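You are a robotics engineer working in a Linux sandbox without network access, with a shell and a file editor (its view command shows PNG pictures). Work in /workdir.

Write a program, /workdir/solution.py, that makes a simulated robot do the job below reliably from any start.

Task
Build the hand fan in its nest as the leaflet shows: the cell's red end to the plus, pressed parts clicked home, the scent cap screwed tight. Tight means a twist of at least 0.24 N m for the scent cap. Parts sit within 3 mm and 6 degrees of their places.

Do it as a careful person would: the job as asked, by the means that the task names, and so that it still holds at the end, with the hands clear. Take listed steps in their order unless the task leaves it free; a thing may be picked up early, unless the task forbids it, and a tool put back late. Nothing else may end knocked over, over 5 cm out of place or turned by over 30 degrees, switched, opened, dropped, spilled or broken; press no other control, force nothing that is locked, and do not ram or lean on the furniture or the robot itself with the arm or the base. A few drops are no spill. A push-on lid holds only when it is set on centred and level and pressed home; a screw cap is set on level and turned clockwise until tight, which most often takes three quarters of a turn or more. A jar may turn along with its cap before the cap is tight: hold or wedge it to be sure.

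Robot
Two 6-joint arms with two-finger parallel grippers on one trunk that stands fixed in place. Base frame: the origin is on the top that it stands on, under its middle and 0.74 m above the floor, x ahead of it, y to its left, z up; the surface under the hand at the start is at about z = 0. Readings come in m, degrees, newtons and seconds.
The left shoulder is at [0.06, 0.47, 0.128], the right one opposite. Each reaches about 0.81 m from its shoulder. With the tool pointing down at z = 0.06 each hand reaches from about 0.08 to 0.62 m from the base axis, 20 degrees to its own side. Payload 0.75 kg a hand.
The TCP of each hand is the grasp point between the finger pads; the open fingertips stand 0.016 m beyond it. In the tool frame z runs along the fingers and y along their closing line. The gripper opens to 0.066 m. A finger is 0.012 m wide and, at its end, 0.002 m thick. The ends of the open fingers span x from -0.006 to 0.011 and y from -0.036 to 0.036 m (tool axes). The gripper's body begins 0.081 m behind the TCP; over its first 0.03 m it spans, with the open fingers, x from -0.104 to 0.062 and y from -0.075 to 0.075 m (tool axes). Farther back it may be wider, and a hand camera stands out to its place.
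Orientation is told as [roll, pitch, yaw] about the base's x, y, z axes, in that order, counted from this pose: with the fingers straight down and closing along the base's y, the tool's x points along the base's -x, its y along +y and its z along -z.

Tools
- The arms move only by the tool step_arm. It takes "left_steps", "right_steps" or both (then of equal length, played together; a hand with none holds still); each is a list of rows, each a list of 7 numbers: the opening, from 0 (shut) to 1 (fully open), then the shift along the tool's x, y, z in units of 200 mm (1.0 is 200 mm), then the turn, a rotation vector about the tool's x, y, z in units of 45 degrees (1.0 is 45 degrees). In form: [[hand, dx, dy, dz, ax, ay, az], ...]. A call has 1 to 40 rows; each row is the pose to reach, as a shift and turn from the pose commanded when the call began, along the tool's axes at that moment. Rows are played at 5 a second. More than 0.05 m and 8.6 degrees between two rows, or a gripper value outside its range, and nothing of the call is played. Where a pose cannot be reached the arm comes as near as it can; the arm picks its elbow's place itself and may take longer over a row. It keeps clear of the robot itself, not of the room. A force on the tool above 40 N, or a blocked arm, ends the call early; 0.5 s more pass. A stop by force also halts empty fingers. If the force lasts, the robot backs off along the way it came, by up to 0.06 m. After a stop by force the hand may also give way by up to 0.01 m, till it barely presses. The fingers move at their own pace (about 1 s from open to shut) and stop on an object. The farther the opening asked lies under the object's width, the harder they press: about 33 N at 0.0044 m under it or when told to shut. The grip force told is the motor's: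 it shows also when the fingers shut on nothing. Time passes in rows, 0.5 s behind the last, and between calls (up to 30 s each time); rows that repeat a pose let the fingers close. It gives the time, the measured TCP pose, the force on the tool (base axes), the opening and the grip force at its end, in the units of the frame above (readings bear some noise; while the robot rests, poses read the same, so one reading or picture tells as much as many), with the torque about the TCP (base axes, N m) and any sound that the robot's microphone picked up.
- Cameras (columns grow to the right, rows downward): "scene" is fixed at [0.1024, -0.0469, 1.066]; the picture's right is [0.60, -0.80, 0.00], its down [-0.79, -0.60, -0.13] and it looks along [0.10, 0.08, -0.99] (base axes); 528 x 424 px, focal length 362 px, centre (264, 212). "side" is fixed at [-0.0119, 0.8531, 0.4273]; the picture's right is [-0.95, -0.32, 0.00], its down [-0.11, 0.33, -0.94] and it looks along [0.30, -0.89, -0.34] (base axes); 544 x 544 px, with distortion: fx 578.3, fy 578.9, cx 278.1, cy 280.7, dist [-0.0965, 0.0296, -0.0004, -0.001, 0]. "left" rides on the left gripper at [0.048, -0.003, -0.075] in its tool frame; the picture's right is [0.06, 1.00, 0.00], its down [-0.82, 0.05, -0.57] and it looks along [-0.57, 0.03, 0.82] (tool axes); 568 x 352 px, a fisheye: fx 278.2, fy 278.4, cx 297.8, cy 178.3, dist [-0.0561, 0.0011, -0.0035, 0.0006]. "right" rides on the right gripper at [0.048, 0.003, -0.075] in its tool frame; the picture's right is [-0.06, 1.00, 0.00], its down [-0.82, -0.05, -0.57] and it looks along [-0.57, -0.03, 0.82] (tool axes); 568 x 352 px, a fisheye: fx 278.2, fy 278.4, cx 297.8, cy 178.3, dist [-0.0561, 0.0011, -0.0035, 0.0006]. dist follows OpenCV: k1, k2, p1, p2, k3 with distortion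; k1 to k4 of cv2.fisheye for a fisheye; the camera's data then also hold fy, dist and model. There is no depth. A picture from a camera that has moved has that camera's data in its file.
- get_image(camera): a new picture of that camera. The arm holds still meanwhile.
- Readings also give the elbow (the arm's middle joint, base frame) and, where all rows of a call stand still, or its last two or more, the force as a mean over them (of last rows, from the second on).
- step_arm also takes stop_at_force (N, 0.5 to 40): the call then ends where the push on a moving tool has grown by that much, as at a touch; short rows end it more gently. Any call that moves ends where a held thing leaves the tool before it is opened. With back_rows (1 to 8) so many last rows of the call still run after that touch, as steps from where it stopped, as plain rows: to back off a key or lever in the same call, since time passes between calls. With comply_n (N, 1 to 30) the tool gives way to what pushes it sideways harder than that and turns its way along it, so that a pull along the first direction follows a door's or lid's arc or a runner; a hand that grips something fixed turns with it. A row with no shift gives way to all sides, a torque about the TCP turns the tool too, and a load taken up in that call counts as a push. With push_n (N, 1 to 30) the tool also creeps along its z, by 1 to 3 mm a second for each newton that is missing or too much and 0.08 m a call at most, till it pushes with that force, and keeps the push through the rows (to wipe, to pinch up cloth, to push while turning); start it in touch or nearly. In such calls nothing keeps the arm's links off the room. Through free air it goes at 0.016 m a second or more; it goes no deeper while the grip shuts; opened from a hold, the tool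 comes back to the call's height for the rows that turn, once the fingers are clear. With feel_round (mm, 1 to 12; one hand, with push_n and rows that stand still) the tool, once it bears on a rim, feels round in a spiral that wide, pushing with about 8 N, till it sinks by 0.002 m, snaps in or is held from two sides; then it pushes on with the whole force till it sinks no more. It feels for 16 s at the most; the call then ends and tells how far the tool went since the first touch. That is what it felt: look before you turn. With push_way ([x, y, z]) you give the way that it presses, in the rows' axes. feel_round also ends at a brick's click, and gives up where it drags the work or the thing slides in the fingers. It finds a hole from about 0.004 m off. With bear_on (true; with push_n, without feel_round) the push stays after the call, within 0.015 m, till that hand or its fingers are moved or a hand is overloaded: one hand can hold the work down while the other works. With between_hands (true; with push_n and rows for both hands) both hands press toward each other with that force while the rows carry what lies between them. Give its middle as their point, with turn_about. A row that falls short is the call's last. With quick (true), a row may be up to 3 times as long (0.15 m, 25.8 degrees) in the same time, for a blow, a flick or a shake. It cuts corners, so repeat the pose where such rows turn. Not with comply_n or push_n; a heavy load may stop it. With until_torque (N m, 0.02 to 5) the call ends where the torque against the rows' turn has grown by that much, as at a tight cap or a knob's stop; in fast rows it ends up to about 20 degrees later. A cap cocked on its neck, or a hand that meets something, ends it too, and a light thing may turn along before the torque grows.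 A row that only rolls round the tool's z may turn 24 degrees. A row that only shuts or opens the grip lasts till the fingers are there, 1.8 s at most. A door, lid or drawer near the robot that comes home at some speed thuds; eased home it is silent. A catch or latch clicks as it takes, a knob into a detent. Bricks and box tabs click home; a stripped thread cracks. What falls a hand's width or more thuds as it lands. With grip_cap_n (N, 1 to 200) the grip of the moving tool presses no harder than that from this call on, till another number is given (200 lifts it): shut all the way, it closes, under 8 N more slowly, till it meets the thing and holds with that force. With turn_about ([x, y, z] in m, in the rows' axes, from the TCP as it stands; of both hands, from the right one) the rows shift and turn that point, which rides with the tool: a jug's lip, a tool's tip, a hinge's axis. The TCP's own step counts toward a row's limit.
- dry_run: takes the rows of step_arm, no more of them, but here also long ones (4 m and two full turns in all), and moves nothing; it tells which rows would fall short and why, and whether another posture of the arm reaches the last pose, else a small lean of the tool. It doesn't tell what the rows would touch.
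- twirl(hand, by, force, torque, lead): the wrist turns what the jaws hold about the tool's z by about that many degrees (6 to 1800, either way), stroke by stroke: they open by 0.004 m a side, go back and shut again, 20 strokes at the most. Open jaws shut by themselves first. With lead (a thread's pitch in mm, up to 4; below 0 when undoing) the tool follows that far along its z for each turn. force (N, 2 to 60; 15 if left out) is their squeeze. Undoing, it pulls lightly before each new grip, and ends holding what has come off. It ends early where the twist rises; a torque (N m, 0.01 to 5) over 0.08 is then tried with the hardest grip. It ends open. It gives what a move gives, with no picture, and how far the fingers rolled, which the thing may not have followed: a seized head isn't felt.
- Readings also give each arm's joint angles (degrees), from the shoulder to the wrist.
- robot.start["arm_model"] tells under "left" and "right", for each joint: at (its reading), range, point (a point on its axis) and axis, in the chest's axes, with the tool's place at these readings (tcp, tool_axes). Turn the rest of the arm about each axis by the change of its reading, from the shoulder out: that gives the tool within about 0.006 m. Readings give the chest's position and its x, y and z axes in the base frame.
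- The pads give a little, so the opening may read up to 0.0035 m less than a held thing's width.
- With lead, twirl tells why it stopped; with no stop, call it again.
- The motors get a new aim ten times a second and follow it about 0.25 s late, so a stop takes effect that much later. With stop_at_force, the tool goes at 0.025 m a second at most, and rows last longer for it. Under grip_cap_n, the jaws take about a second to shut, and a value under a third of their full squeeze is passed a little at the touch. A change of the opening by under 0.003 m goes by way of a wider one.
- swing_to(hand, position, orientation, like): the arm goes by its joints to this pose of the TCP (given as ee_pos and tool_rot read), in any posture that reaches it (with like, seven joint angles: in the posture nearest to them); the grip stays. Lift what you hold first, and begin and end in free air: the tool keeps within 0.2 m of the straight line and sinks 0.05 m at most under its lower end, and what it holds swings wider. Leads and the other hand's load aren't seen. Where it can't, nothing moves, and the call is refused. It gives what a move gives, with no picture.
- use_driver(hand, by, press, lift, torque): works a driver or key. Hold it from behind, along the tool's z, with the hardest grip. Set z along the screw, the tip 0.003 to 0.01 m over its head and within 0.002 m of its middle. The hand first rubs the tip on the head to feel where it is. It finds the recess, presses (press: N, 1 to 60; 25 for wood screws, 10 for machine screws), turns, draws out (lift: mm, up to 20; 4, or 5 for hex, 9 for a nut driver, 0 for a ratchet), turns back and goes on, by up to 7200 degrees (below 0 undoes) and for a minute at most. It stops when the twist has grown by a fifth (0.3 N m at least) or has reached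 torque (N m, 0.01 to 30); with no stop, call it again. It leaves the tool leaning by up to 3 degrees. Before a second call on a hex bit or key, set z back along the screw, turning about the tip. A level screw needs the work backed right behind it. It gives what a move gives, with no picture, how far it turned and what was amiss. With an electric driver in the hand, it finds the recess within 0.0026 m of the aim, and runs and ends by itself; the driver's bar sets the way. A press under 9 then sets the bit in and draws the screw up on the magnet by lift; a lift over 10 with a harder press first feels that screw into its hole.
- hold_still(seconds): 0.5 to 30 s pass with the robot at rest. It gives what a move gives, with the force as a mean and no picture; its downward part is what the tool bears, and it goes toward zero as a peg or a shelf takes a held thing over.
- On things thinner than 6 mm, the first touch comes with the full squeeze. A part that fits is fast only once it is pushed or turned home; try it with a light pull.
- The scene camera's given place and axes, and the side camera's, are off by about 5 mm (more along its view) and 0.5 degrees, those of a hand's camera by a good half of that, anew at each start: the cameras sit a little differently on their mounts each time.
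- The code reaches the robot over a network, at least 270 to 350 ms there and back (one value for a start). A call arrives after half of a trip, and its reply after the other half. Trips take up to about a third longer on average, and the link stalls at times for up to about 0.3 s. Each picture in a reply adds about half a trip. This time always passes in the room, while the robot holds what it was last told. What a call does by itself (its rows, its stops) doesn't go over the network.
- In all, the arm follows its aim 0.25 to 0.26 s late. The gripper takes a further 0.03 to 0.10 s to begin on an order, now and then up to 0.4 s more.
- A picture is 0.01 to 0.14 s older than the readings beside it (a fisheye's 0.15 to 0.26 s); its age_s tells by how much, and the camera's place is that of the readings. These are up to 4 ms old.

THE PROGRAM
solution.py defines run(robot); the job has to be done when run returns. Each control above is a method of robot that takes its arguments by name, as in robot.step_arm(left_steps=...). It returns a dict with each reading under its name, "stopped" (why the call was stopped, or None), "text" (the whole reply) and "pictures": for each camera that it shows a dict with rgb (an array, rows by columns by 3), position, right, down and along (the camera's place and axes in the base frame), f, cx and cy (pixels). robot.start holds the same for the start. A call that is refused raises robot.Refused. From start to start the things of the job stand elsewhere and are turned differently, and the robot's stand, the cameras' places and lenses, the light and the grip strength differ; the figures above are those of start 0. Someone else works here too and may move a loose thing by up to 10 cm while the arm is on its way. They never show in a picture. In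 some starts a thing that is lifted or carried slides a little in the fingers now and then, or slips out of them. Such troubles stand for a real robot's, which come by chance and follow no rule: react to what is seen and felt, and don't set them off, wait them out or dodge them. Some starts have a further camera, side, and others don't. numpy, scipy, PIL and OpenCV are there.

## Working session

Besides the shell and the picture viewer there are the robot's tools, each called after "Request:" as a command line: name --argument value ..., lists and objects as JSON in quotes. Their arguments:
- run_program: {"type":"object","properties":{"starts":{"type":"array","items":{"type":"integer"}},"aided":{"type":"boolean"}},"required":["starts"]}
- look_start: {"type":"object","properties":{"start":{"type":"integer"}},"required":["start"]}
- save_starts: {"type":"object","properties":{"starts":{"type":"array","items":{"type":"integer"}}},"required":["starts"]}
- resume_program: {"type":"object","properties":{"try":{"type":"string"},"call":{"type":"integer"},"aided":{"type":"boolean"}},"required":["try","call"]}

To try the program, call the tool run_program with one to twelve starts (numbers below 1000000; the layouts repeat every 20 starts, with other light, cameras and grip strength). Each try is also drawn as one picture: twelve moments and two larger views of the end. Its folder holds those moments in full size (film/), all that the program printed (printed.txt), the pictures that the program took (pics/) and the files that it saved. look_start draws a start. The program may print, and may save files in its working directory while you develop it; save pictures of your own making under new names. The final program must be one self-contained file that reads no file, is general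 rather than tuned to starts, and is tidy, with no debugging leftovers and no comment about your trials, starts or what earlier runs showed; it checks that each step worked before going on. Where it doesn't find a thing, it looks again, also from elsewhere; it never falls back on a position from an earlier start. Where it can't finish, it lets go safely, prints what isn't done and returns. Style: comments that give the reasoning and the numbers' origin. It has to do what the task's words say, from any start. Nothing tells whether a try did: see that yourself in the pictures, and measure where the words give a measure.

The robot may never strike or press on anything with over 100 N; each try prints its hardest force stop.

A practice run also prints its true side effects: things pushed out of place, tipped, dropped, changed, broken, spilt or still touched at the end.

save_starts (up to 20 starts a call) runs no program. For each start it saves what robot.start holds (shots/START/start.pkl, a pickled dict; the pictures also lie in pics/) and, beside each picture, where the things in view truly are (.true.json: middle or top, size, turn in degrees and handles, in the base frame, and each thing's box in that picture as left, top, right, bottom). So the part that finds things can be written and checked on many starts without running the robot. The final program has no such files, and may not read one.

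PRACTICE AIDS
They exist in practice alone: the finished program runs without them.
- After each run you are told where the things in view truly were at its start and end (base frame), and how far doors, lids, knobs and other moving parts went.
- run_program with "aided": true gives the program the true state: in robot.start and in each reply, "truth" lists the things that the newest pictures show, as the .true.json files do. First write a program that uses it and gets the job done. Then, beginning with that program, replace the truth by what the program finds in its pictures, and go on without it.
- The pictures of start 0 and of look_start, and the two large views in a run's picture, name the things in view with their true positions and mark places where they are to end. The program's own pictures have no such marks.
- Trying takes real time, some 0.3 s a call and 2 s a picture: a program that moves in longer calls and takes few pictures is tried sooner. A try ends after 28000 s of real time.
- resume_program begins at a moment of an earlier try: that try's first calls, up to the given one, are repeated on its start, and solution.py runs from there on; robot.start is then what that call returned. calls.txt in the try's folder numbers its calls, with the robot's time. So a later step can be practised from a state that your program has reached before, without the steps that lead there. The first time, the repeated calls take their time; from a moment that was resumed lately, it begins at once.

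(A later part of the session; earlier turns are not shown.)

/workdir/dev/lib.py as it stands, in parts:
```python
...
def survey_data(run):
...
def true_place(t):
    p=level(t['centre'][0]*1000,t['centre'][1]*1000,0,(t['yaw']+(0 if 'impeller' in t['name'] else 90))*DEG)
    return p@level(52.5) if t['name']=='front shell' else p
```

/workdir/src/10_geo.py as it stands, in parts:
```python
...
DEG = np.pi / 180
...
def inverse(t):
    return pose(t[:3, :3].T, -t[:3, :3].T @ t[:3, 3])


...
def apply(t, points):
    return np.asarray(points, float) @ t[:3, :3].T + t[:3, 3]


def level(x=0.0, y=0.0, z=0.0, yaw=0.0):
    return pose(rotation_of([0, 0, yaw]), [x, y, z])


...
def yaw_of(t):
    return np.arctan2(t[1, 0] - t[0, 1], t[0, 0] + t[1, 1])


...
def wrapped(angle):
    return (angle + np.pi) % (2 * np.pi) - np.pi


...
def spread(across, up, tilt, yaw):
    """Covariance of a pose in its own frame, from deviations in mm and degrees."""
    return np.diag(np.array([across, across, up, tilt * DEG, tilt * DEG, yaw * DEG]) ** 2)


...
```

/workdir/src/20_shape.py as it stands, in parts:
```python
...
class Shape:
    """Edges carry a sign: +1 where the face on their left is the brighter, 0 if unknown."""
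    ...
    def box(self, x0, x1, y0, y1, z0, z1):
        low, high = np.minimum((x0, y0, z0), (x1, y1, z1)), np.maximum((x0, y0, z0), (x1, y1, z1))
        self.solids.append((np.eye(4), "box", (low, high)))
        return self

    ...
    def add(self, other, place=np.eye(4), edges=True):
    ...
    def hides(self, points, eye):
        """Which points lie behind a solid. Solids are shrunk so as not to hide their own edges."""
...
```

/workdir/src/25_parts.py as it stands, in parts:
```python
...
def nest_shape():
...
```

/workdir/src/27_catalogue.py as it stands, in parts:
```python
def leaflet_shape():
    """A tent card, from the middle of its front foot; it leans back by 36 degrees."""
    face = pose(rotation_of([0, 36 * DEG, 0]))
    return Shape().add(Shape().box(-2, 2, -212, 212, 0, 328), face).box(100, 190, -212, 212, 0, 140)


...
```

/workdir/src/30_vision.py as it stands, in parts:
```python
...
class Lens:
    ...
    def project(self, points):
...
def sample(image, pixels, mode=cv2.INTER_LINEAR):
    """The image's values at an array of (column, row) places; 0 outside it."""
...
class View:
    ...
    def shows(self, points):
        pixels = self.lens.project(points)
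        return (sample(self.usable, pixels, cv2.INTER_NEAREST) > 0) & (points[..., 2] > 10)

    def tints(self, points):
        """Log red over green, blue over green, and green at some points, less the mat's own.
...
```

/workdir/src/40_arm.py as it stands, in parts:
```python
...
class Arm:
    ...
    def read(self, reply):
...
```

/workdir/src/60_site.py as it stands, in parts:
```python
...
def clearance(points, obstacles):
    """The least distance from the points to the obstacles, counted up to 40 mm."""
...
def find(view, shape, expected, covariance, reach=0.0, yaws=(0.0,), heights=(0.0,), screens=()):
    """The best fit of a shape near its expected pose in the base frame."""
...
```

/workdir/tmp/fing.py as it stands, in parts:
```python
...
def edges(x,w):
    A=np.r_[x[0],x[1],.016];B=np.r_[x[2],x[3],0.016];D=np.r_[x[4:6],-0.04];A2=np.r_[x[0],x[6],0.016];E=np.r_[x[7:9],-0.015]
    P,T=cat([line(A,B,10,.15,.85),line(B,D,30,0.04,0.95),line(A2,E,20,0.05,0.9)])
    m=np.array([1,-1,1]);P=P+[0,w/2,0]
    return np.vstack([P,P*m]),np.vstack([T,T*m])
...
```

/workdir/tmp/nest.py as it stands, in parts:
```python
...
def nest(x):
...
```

View /workdir/tmp/a.png

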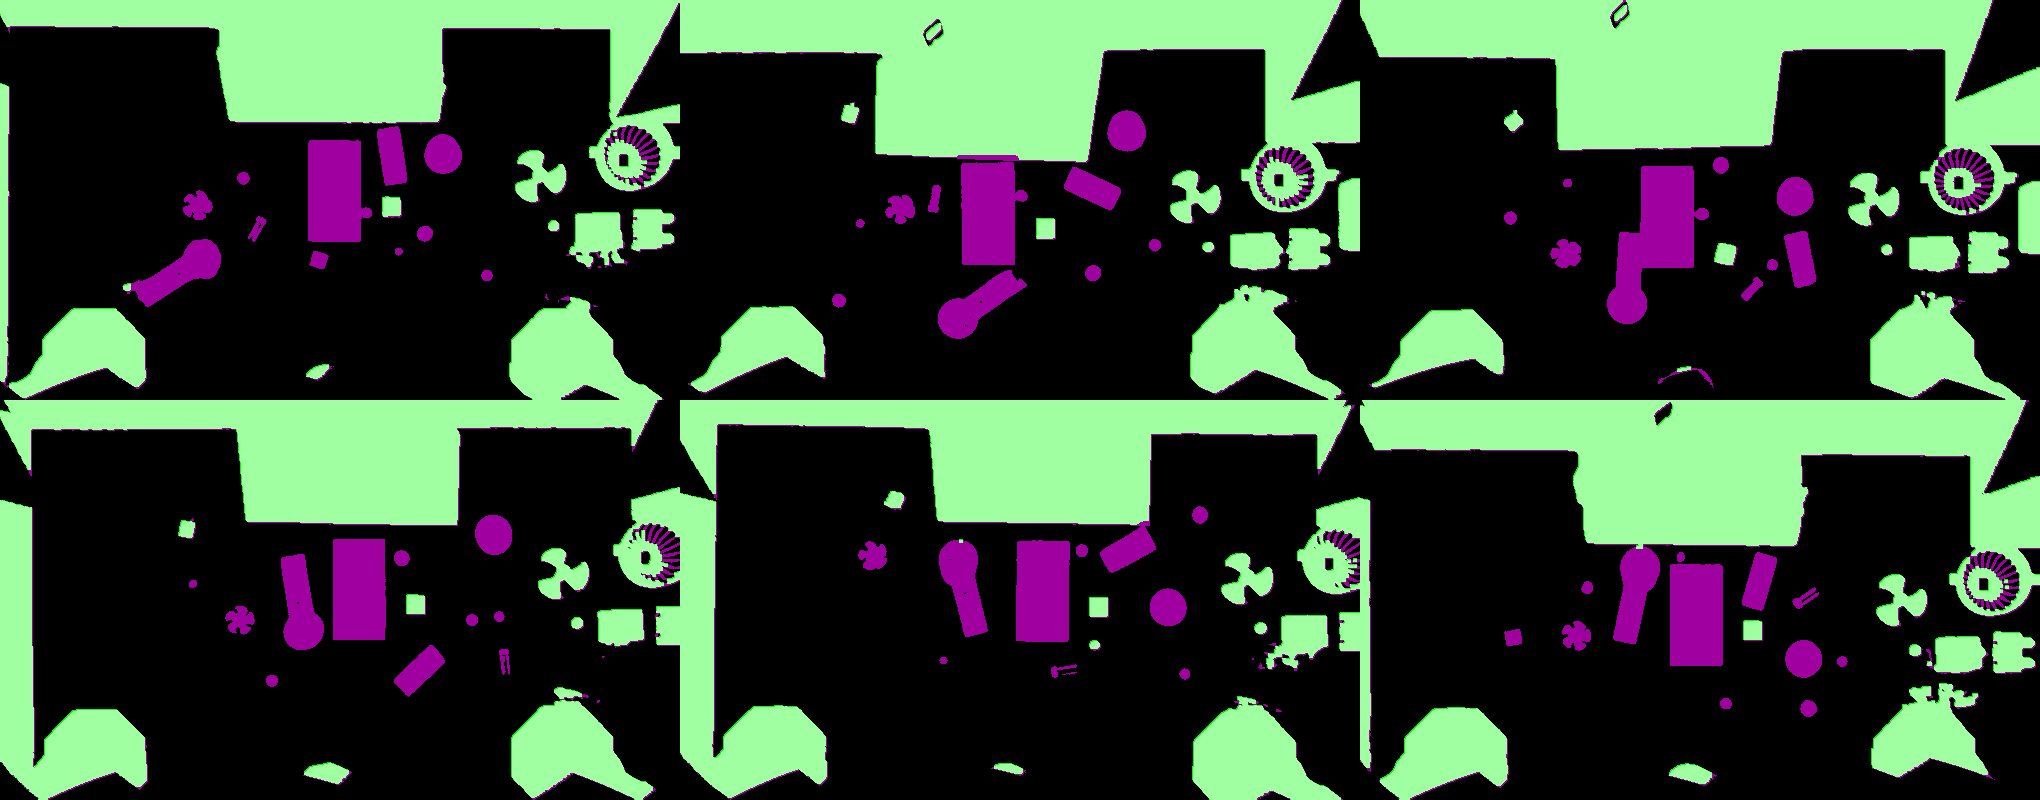

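```bash
cd /workdir; cat > src/65_survey.py <<'EOF'


# --------------------------------------------------------------------------------------
# The survey: a map of the bench from the hand cameras, and what lies where on it.
# --------------------------------------------------------------------------------------

class Map:
    """The bench from above, 2 mm to a cell, each cell mostly from the camera nearest to it."""

    CORNER, SIZE, CELL = np.array([-20.0, -700.0]), (400, 680), 2.0

    def __init__(self, views):
        self.views = views
        self.points = np.dstack([*(np.indices(self.SIZE) * self.CELL + self.CORNER[:, None, None]),
                                 np.full(self.SIZE, 10.0)]).astype(np.float32)
        total, weights = 0, 1e-12
        for view in views:
            points = np.float32(apply(inverse(view.camera), self.points))
            inward = np.minimum(cv2.distanceTransform(view.usable, cv2.DIST_L2, 3), 12)
            weight = (sample(inward, view.lens.project(points)) * (points[..., 2] > 0)
                      * (300 / np.linalg.norm(points, axis=2)) ** 12)
            total, weights = total + view.tints(points) * weight[..., None], weights + weight
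        self.tints = np.float32(total / weights[..., None])
        # The mat's own sheen takes it more than half of the way to grey.
        self.unknown = (self.tints[..., 0] > 0.47) | (np.abs(self.tints[..., 1] - 0.04) > 0.19)
        self.known = np.zeros(self.SIZE, bool)

    def explain(self, shape, place):
        """Strike a thing that has been found off the map."""
        gap = shape.distance(apply(inverse(place), self.points[self.unknown]) * (1, 1, 0.8))
        self.known[self.unknown] |= gap < 3
        self.unknown[self.unknown] = gap > 3

    def matches(self, shape, likeness, yaws, count):
        """The (merit, pose) pairs at which a shape covers most likeness with bare mat around it."""
        half = int(np.linalg.norm(np.abs(shape.bounds()).max(0)[:2]) / self.CELL) + 7
        x, y = (np.indices((2 * half + 1,) * 2).reshape(2, -1) - half) * self.CELL
        gap = np.min([shape.distance(np.c_[x, y, 0 * x + z]) for z in (1, 5, 10, 16)], 0)
        gap = np.float32(gap.reshape(2 * half + 1, -1))
        merits = []
        for yaw in yaws:
            turned = cv2.warpAffine(gap, cv2.getRotationMatrix2D((half, half), yaw / DEG, 1),
                                    gap.shape, borderValue=99)
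            inside, around = (cv2.filter2D(np.float32(layer), -1, np.float32(zone / zone.sum()))
                              for layer, zone in ((likeness, turned <= 0),
                                                  (self.unknown, (turned > 4) & (turned < 11))))
            merits.append(inside - around)
        merit, best = np.max(merits, 0), np.argmax(merits, 0)
        peaks = np.argwhere((merit >= cv2.dilate(merit, np.ones((15, 15)))) & (merit > 0.1))
        peaks = sorted(map(tuple, peaks), key=lambda cell: -merit[cell])[:count]
        return [(merit[cell], level(*self.points[cell][:2], 0, yaws[best[cell]])) for cell in peaks]

    def views_of(self, shape, place):
        """The two views that show most of a shape from nearest by."""
        def worth(view):
            points = apply(inverse(view.camera) @ place, shape.edges[:, :3])
            return view.shows(points).mean() ** 2 / np.linalg.norm(points.mean(0))
        return sorted(self.views, key=worth, reverse=True)[:2]


def likeness(tints, tint):
    """From 0 to 1, how well tints match a part's; a sheen may wash out half of its colour."""
    washed = np.r_[np.add(tint[:2], GREY) / 2, tint[2]]
    return np.max([np.exp(-0.5 * (((tints - shade) / (0.14, 0.14, 0.4)) ** 2).sum(-1))
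                   for shade in np.linspace(tint, washed, 3)], 0)


class Clutter:
    """Whatever else is on the mat, taken to be 30 mm tall. It serves as a Shape for clearance."""

    def __init__(self, bench):
        # What sticks out by under 10 mm is the parallax of something known.
        taken = cv2.morphologyEx(np.uint8(bench.unknown), cv2.MORPH_OPEN, np.ones((7, 7)))
        self.gap = np.minimum(cv2.distanceTransform(1 - taken, cv2.DIST_L2, 5) * Map.CELL, 99)

    def bounds(self):
        return np.r_[Map.CORNER, 0], np.r_[Map.CORNER + np.multiply(Map.SIZE, Map.CELL), 30]

    def distance(self, points):
        cells = (points[:, 1::-1] - Map.CORNER[::-1]) / Map.CELL
        return np.hypot(sample(self.gap, cells), np.maximum(points[:, 2] - 30, 0))


def turned_right(part, sightings):
    """Of the turns that give a part the same outline, the one that its mark bears out.

    `sightings` are (view, the part's pose in that view's frame).
    """
    if part.mark is None:
        return np.eye(4)
    spot, weights = part.mark
    patch = spot + 1.5 * np.array([(0, 0, 0), (1, 0, 0), (-1, 0, 0), (0, 1, 0), (0, -1, 0)])

    def evidence(yaw):
        values = []
        for view, place in sightings:
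            place = place @ level(yaw=yaw)
            seen = view.shows(apply(place, patch)) & ~part.shape.hides(patch, inverse(place)[:3, 3])
            values += list(view.tints(apply(place, patch))[seen] @ weights)
        return np.mean(values or [0])
    return level(yaw=max(part.grip_yaws, key=evidence))


def identify(bench, part):
    """Where a part lies: the match on the map that its edges in the pictures bear out best."""
    best, like = (0.85, None), likeness(bench.tints, part.tint) * ~bench.known
    for merit, place in bench.matches(part.shape, like, part.yaws(8), 5):
        if merit + 1 < best[0]:
            break
        views = bench.views_of(part.shape, place)
        place = place @ turned_right(part, [(view, inverse(view.camera) @ place) for view in views])
        yaws = np.radians([-12, -6, -3, 0, 3, 6, 12] if part.looks else [0])
        fits = [find(view, part.shape, place, spread(5, 3, 1, 5), 9 + part.radius / 12, yaws)
                for view in views]
        view, fit = max(zip(views, fits), key=lambda pair: pair[1].support)
        log("     ", part.name, "merit %.2f" % merit, place[:2, 3], np.array([f.support for f in fits]))
        if merit + fit.support > best[0] and fit.support > 0.5:
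            seen = view.camera @ fit.place
            turn = turned_right(part, [(view, fit.place) for view, fit in zip(views, fits)])
            best = merit + fit.support, level(*seen[:2, 3], 0, yaw_of(seen)) @ turn
    return best[1]


def locate_nest(bench):
    """The nest's pose, from pictures whose cameras may yet be some degrees off; or None."""
    shape, yaws = nest_shape(), np.radians([-12, -8, -4, 0, 4, 8, 12])
    for _, place in bench.matches(shape, likeness(bench.tints, GREY + (0.65,)), yaws * 2, 6):
        for view in bench.views_of(shape, place):
            fit = find(view, shape, place, spread(10, 10, 3, 3), 40, yaws, (-16, 0, 16))
            log("      nest", place[:2, 3], fit.support, fit.count)
            if fit.support > 0.6 and fit.count > 150:
                seen = view.camera @ fit.place
                return level(*seen[:2, 3], 0, yaw_of(seen))
    return None


def tall_things(bench, nest):
    """The leaflet, as the widest straight foot behind the nest, and the wall behind the bench."""
    ahead = bench.points[..., 0] - nest[0, 3]
    wall = bench.unknown[:, np.abs(bench.points[0, :, 1]) < 450].mean(1) > 0.9
    wall = bench.points[wall & (ahead[:, 0] > 150), 0, 0].min(initial=1000)
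    foot = bench.matches(Shape().box(0, 16, -212, 212, 0, 20),
                         bench.unknown & (ahead > 0) & (bench.points[..., 0] < wall - 40)
                         & (np.abs(bench.points[..., 1] - nest[1, 3]) < 400),
                         np.radians(np.arange(-12, 12.1, 1.5)), 1)
    return [(leaflet_shape(), place) for _, place in foot] + [
        (Shape().box(wall, wall + 200, -900, 900, 0, 900), np.eye(4))]
EOF
cat > tmp/det.py <<'EOF'
exec(open('/workdir/dev/lib.py').read())
L=[]
def log(*a): L.append(a)
ims=[]
for s in sys.argv[1:]:
    site,V,T=survey_data(f'0*_start{s}' if '_' not in s else s)
    t0=time.time()
    cal=[v.camera for v in V]
    for v in V: v.camera=v.raw
    L.clear(); n=locate_nest(Map(V))
    print(s,'nest',None if n is None else ((n[:2,3]-site.nest[:2,3]).round(),round(yaw_of(n)/DEG)),[(round(float(l[2]),2),l[3]) for l in L],'%.1f'%(time.time()-t0),end=' ')
    for v,c in zip(V,cal): v.camera=c
    b=Map(V); b.explain(nest_shape(),site.nest); tall=tall_things(b,site.nest); t=T['hand fan leaflet']
    print('leaf',(tall[0][1][:2,3]-np.array(t['centre'][:2])*1000).round(),round(yaw_of(tall[0][1])/DEG-t['yaw']-90,1),'wall',tall[1][0].bounds()[0][0])
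    out=[]
    for p in site.parts:
        L.clear(); pl=identify(b,p); tr=true_place(T[p.name])
        if pl is not None: b.explain(p.shape,pl); e=np.hypot(*(pl-tr)[:2,3]); dy=wrapped(yaw_of(pl)-yaw_of(tr))/DEG*(not p.round)
        if pl is None or e>14 or abs(dy)>8: print('  BAD',p.name,tr[:2,3],None if pl is None else (e,dy),L)
        else:
            sc=sorted([(float(l[2][6:])+l[4].max(),l) for l in L],key=lambda x:-x[0]); l=sc[0][1]
            out.append('%s %s/%.2f'%(p.name[-4:],l[2][8:],l[4].max())+('(%.1f)'%sc[1][0] if len(L)>1 else ''))
    print('  ',' '.join(out),'%.1f'%(time.time()-t0))
EOF
(python3 tmp/det.py 20 21 22 23 24 > tmp/o1 & python3 tmp/det.py 25 26 27 28 29 > tmp/o2; wait); cat tmp/o1 tmp/o2
```

```text
20 nest (array([ 2., 13.]), 1) [(1.0, 287)] 4.6 leaf [-101.    0.] 0.0 wall 726.0
   hell 61/0.92 otor 71/0.90(1.0) ller 63/1.00  key 82/1.00 oard 69/0.77 cell 69/0.96(1.4) over 86/0.92 heel 89/0.99 ille 74/0.94  pad 80/0.90  cap 88/1.00 28.7
21 nest (array([-25., -17.]), -4) [(0.92, 303)] 5.9 leaf [-98.   7.] 0.5 wall 680.0
  BAD short cell [380. 146.] None [('     ', 'short cell', 'merit 0.74', array([ 222., -550.]), array([0.22, 0.21])), ('     ', 'short cell', 'merit 0.66', array([ 160., -572.]), array([0.07, 0.07])), ('     ', 'short cell', 'merit 0.65', array([268., 458.]), array([0., 0.])), ('     ', 'short cell', 'merit 0.65', array([156., -66.]), array([0.01, 0.24])), ('     ', 'short cell', 'merit 0.65', array([144., -42.]), array([0.02, 0.18]))]
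   hell 44/0.93(0.6) otor 62/0.90(1.1) ller 63/0.99  key 91/0.84 oard 40/0.67(0.6) over 93/1.00 heel 94/0.85 ille 71/0.91  pad 69/0.90  cap 90/1.00 34.8
22 nest (array([ -7., -12.]), 2) [(0.92, 293)] 2.9 leaf [-105.    5.] 0.5 wall 680.0
   hell 57/0.91 otor 87/0.66(1.1) ller 62/0.99  key 90/0.74 oard 38/0.59(0.6) cell 66/0.96(0.9) over 88/0.92 heel 65/0.88 ille 73/0.92  pad 60/0.95  cap 94/1.00 30.8
23 nest (array([  3., -13.]), 0) [(0.96, 384)] 3.0 leaf [-102.    5.] -0.5 wall 724.0
   hell 38/0.94(0.6) otor 77/0.83(1.1) ller 62/1.00  key 89/0.91 oard 47/0.64(0.6) cell 70/0.99 over 91/0.90 heel 88/0.86 ille 64/0.93  pad 85/0.97  cap 91/1.00 30.0
24 nest (array([-1., 19.]), 2) [(0.88, 349)] 4.5 leaf [-105.   -8.] -1.5 wall 728.0
   hell 47/0.95 otor 68/0.85(1.0) ller 61/0.98  key 84/1.00 oard 41/0.66(0.6) cell 71/0.94(0.9) over 75/1.00 heel 68/1.00 ille 70/0.93  pad 51/0.97  cap 84/1.00 33.4
25 nest (array([-8.,  3.]), -3) [(0.96, 266)] 4.9 leaf [-99.  -3.] 0.0 wall 680.0
   hell 42/0.96(0.6) otor 68/0.88(0.9) ller 62/0.99  key 83/0.89 oard 56/0.68(0.6) cell 65/0.97(0.8) over 93/0.90 heel 92/0.88 ille 69/0.94  pad 80/0.95  cap 91/1.00 30.3
26 nest (array([ -2., -21.]), 1) [(0.92, 373)] 6.1 leaf [-105.    3.] 0.5 wall 682.0
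   hell 51/0.91 otor 81/0.83 ller 63/0.98  key 86/0.77 oard 60/0.75 cell 72/0.95(0.7) over 88/0.88 heel 90/0.83 ille 68/0.91  pad 73/0.85  cap 80/1.00 29.1
27 nest (array([-2., 14.]), 1) [(0.88, 370)] 3.6 leaf [-95.   2.] 0.0 wall 680.0
   hell 45/0.94(0.6) otor 74/0.86(1.0) ller 63/0.98  key 92/0.83 oard 59/0.76 cell 60/0.92(0.9) over 93/0.95 heel 87/0.98 ille 71/0.93  pad 86/0.87  cap 92/1.00 28.9
28 nest (array([ 3., -4.]), 1) [(0.84, 371)] 3.2 leaf [-101.    2.] 0.0 wall 672.0
   hell 57/0.98 otor 78/0.85 ller 61/1.00  key 85/0.88 oard 59/0.66(0.6) cell 68/0.84(0.9) over 95/0.93 heel 90/0.86 ille 64/0.94  pad 84/0.85  cap 88/1.00 27.3
29 nest (array([2., 2.]), 2) [(0.89, 351)] 3.8 leaf [-97.  -2.] 0.0 wall 576.0
   hell 38/0.92(0.6) otor 73/0.88(0.9) ller 58/1.00  key 88/1.00 oard 46/0.77(0.6) cell 62/0.94(1.0) over 83/0.91 heel 73/0.70 ille 66/0.95  pad 51/0.83  cap 86/1.00 36.7
```

```bash
cd /workdir; python3 - <<'EOF'
s=open('src/65_survey.py').read()
s=s.replace("""        # The mat's own sheen takes it more than half of the way to grey.
        self.unknown = (self.tints[..., 0] > 0.47) | (np.abs(self.tints[..., 1] - 0.04) > 0.19)
        self.known = np.zeros(self.SIZE, bool)
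""","""        # The mat's own sheen takes it up to 0.7 of the straight way to grey.
        red, blue = self.tints[..., 0] / GREY[0], self.tints[..., 1] / GREY[1]
        self.unknown = (red > 0.7) | (np.abs(blue - red) > 0.45)
""").replace("""        self.known[self.unknown] |= gap < 3
""","")
s=s.replace("""    def views_of(""","""    def likeness(self, tint):
        like = np.zeros(self.SIZE)
        like[self.unknown] = likeness(self.tints[self.unknown], tint)
        return like

    def views_of(""")
s=s.replace("likeness(bench.tints, part.tint) * ~bench.known","bench.likeness(part.tint)").replace("likeness(bench.tints, GREY + (0.65,))","bench.likeness(GREY + (0.65,))")
s=s.replace("def matches(self, shape, likeness, yaws, count)","def matches(self, shape, like, yaws, count)").replace("((likeness, turned <= 0),","((like, turned <= 0),")
open('src/65_survey.py','w').write(s)
EOF
python3 -m cProfile -s cumtime tmp/det.py 21 | head -45 | cut -c1-220
```

```text
21 nest (array([-25., -17.]), -4) [(0.92, 303)] 4.3 leaf [-98.   7.] 0.5 wall 680.0
   hell 45/0.93(0.6) otor 62/0.90(1.1) ller 63/0.99  key 91/0.84 oard 36/0.53(0.5) cell 62/0.87 over 92/1.00 heel 94/0.85 ille 70/0.91  pad 62/0.90  cap 90/1.00 32.7
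         1606606 function calls (1590258 primitive calls) in 34.515 seconds

   Ordered by: cumulative time

   ncalls  tottime  percall  cumtime  percall filename:lineno(function)
    523/1    0.017    0.000   34.520   34.520 {built-in method builtins.exec}
        1    0.004    0.004   34.520   34.520 det.py:1(<module>)
       11    0.023    0.002   23.918    2.174 65_survey.py:108(identify)
       13    0.179    0.014   16.247    1.250 65_survey.py:33(matches)
      657    0.236    0.000   14.037    0.021 65_survey.py:43(<genexpr>)
      438   13.756    0.031   13.756    0.031 {filter2D}
       39    0.010    0.000   10.156    0.260 60_site.py:72(find)
      146    0.608    0.004    6.238    0.043 30_vision.py:107(refine)
       41    0.565    0.014    3.896    0.095 30_vision.py:135(search)
       71    0.009    0.000    3.848    0.054 __init__.py:1(<module>)
        2    0.333    0.166    3.637    1.818 65_survey.py:12(__init__)
    11546    2.894    0.000    3.401    0.000 30_vision.py:15(project)
       92    0.858    0.009    2.477    0.027 30_vision.py:61(tints)
    30897    2.443    0.000    2.443    0.000 {method 'reduce' of 'numpy.ufunc' objects}
        1    0.002    0.002    2.385    2.385 65_survey.py:128(locate_nest)
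       64    0.502    0.008    1.752    0.027 20_shape.py:125(distance)
        1    0.008    0.008    1.603    1.603 65_survey.py:141(tall_things)
      730    0.437    0.001    1.475    0.002 30_vision.py:90(steps)
    631/4    0.012    0.000    1.466    0.366 <frozen importlib._bootstrap>:1349(_find_and_load)
    629/4    0.008    0.000    1.465    0.366 <frozen importlib._bootstrap>:1304(_find_and_load_unlocked)
    600/4    0.006    0.000    1.463    0.366 <frozen importlib._bootstrap>:911(_load_unlocked)
    490/4    0.005    0.000    1.463    0.366 <frozen importlib._bootstrap_external>:1017(exec_module)
   1476/9    0.008    0.000    1.458    0.162 <frozen importlib._bootstrap>:480(_call_with_frames_removed)
        1    0.000    0.000    1.429    1.429 edge.py:1(<module>)
        1    0.000    0.000    1.260    1.260 geo.py:1(<module>)
   501/45    0.002    0.000    1.237    0.027 {built-in method builtins.__import__}
     3337    0.136    0.000    1.206    0.000 30_vision.py:29(sample)
       12    0.085    0.007    1.168    0.097 65_survey.py:28(explain)
     2190    0.020    0.000    1.121    0.001 10_geo.py:39(to_twist)
      325    0.032    0.000    1.073    0.003 30_vision.py:72(visible_edges)
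    10051    0.968    0.000    1.046    0.000 10_geo.py:43(apply)
5809/5681    0.010    0.000    1.026    0.000 {built-in method builtins.max}
       30    0.000    0.000    1.016    0.034 65_survey.py:88(turned_right)
       32    0.009    0.000    1.013    0.032 65_survey.py:98(evidence)
     2192    0.327    0.000    0.971    0.000 10_geo.py:31(vector_of)
     2809    0.244    0.000    0.968    0.000 _linalg.py:2623(norm)
     4055    0.015    0.000    0.930    0.000 fromnumeric.py:51(_wrapfunc)
      883    0.892    0.001    0.892    0.001 {method 'copy' of 'numpy.ndarray' objects}
```

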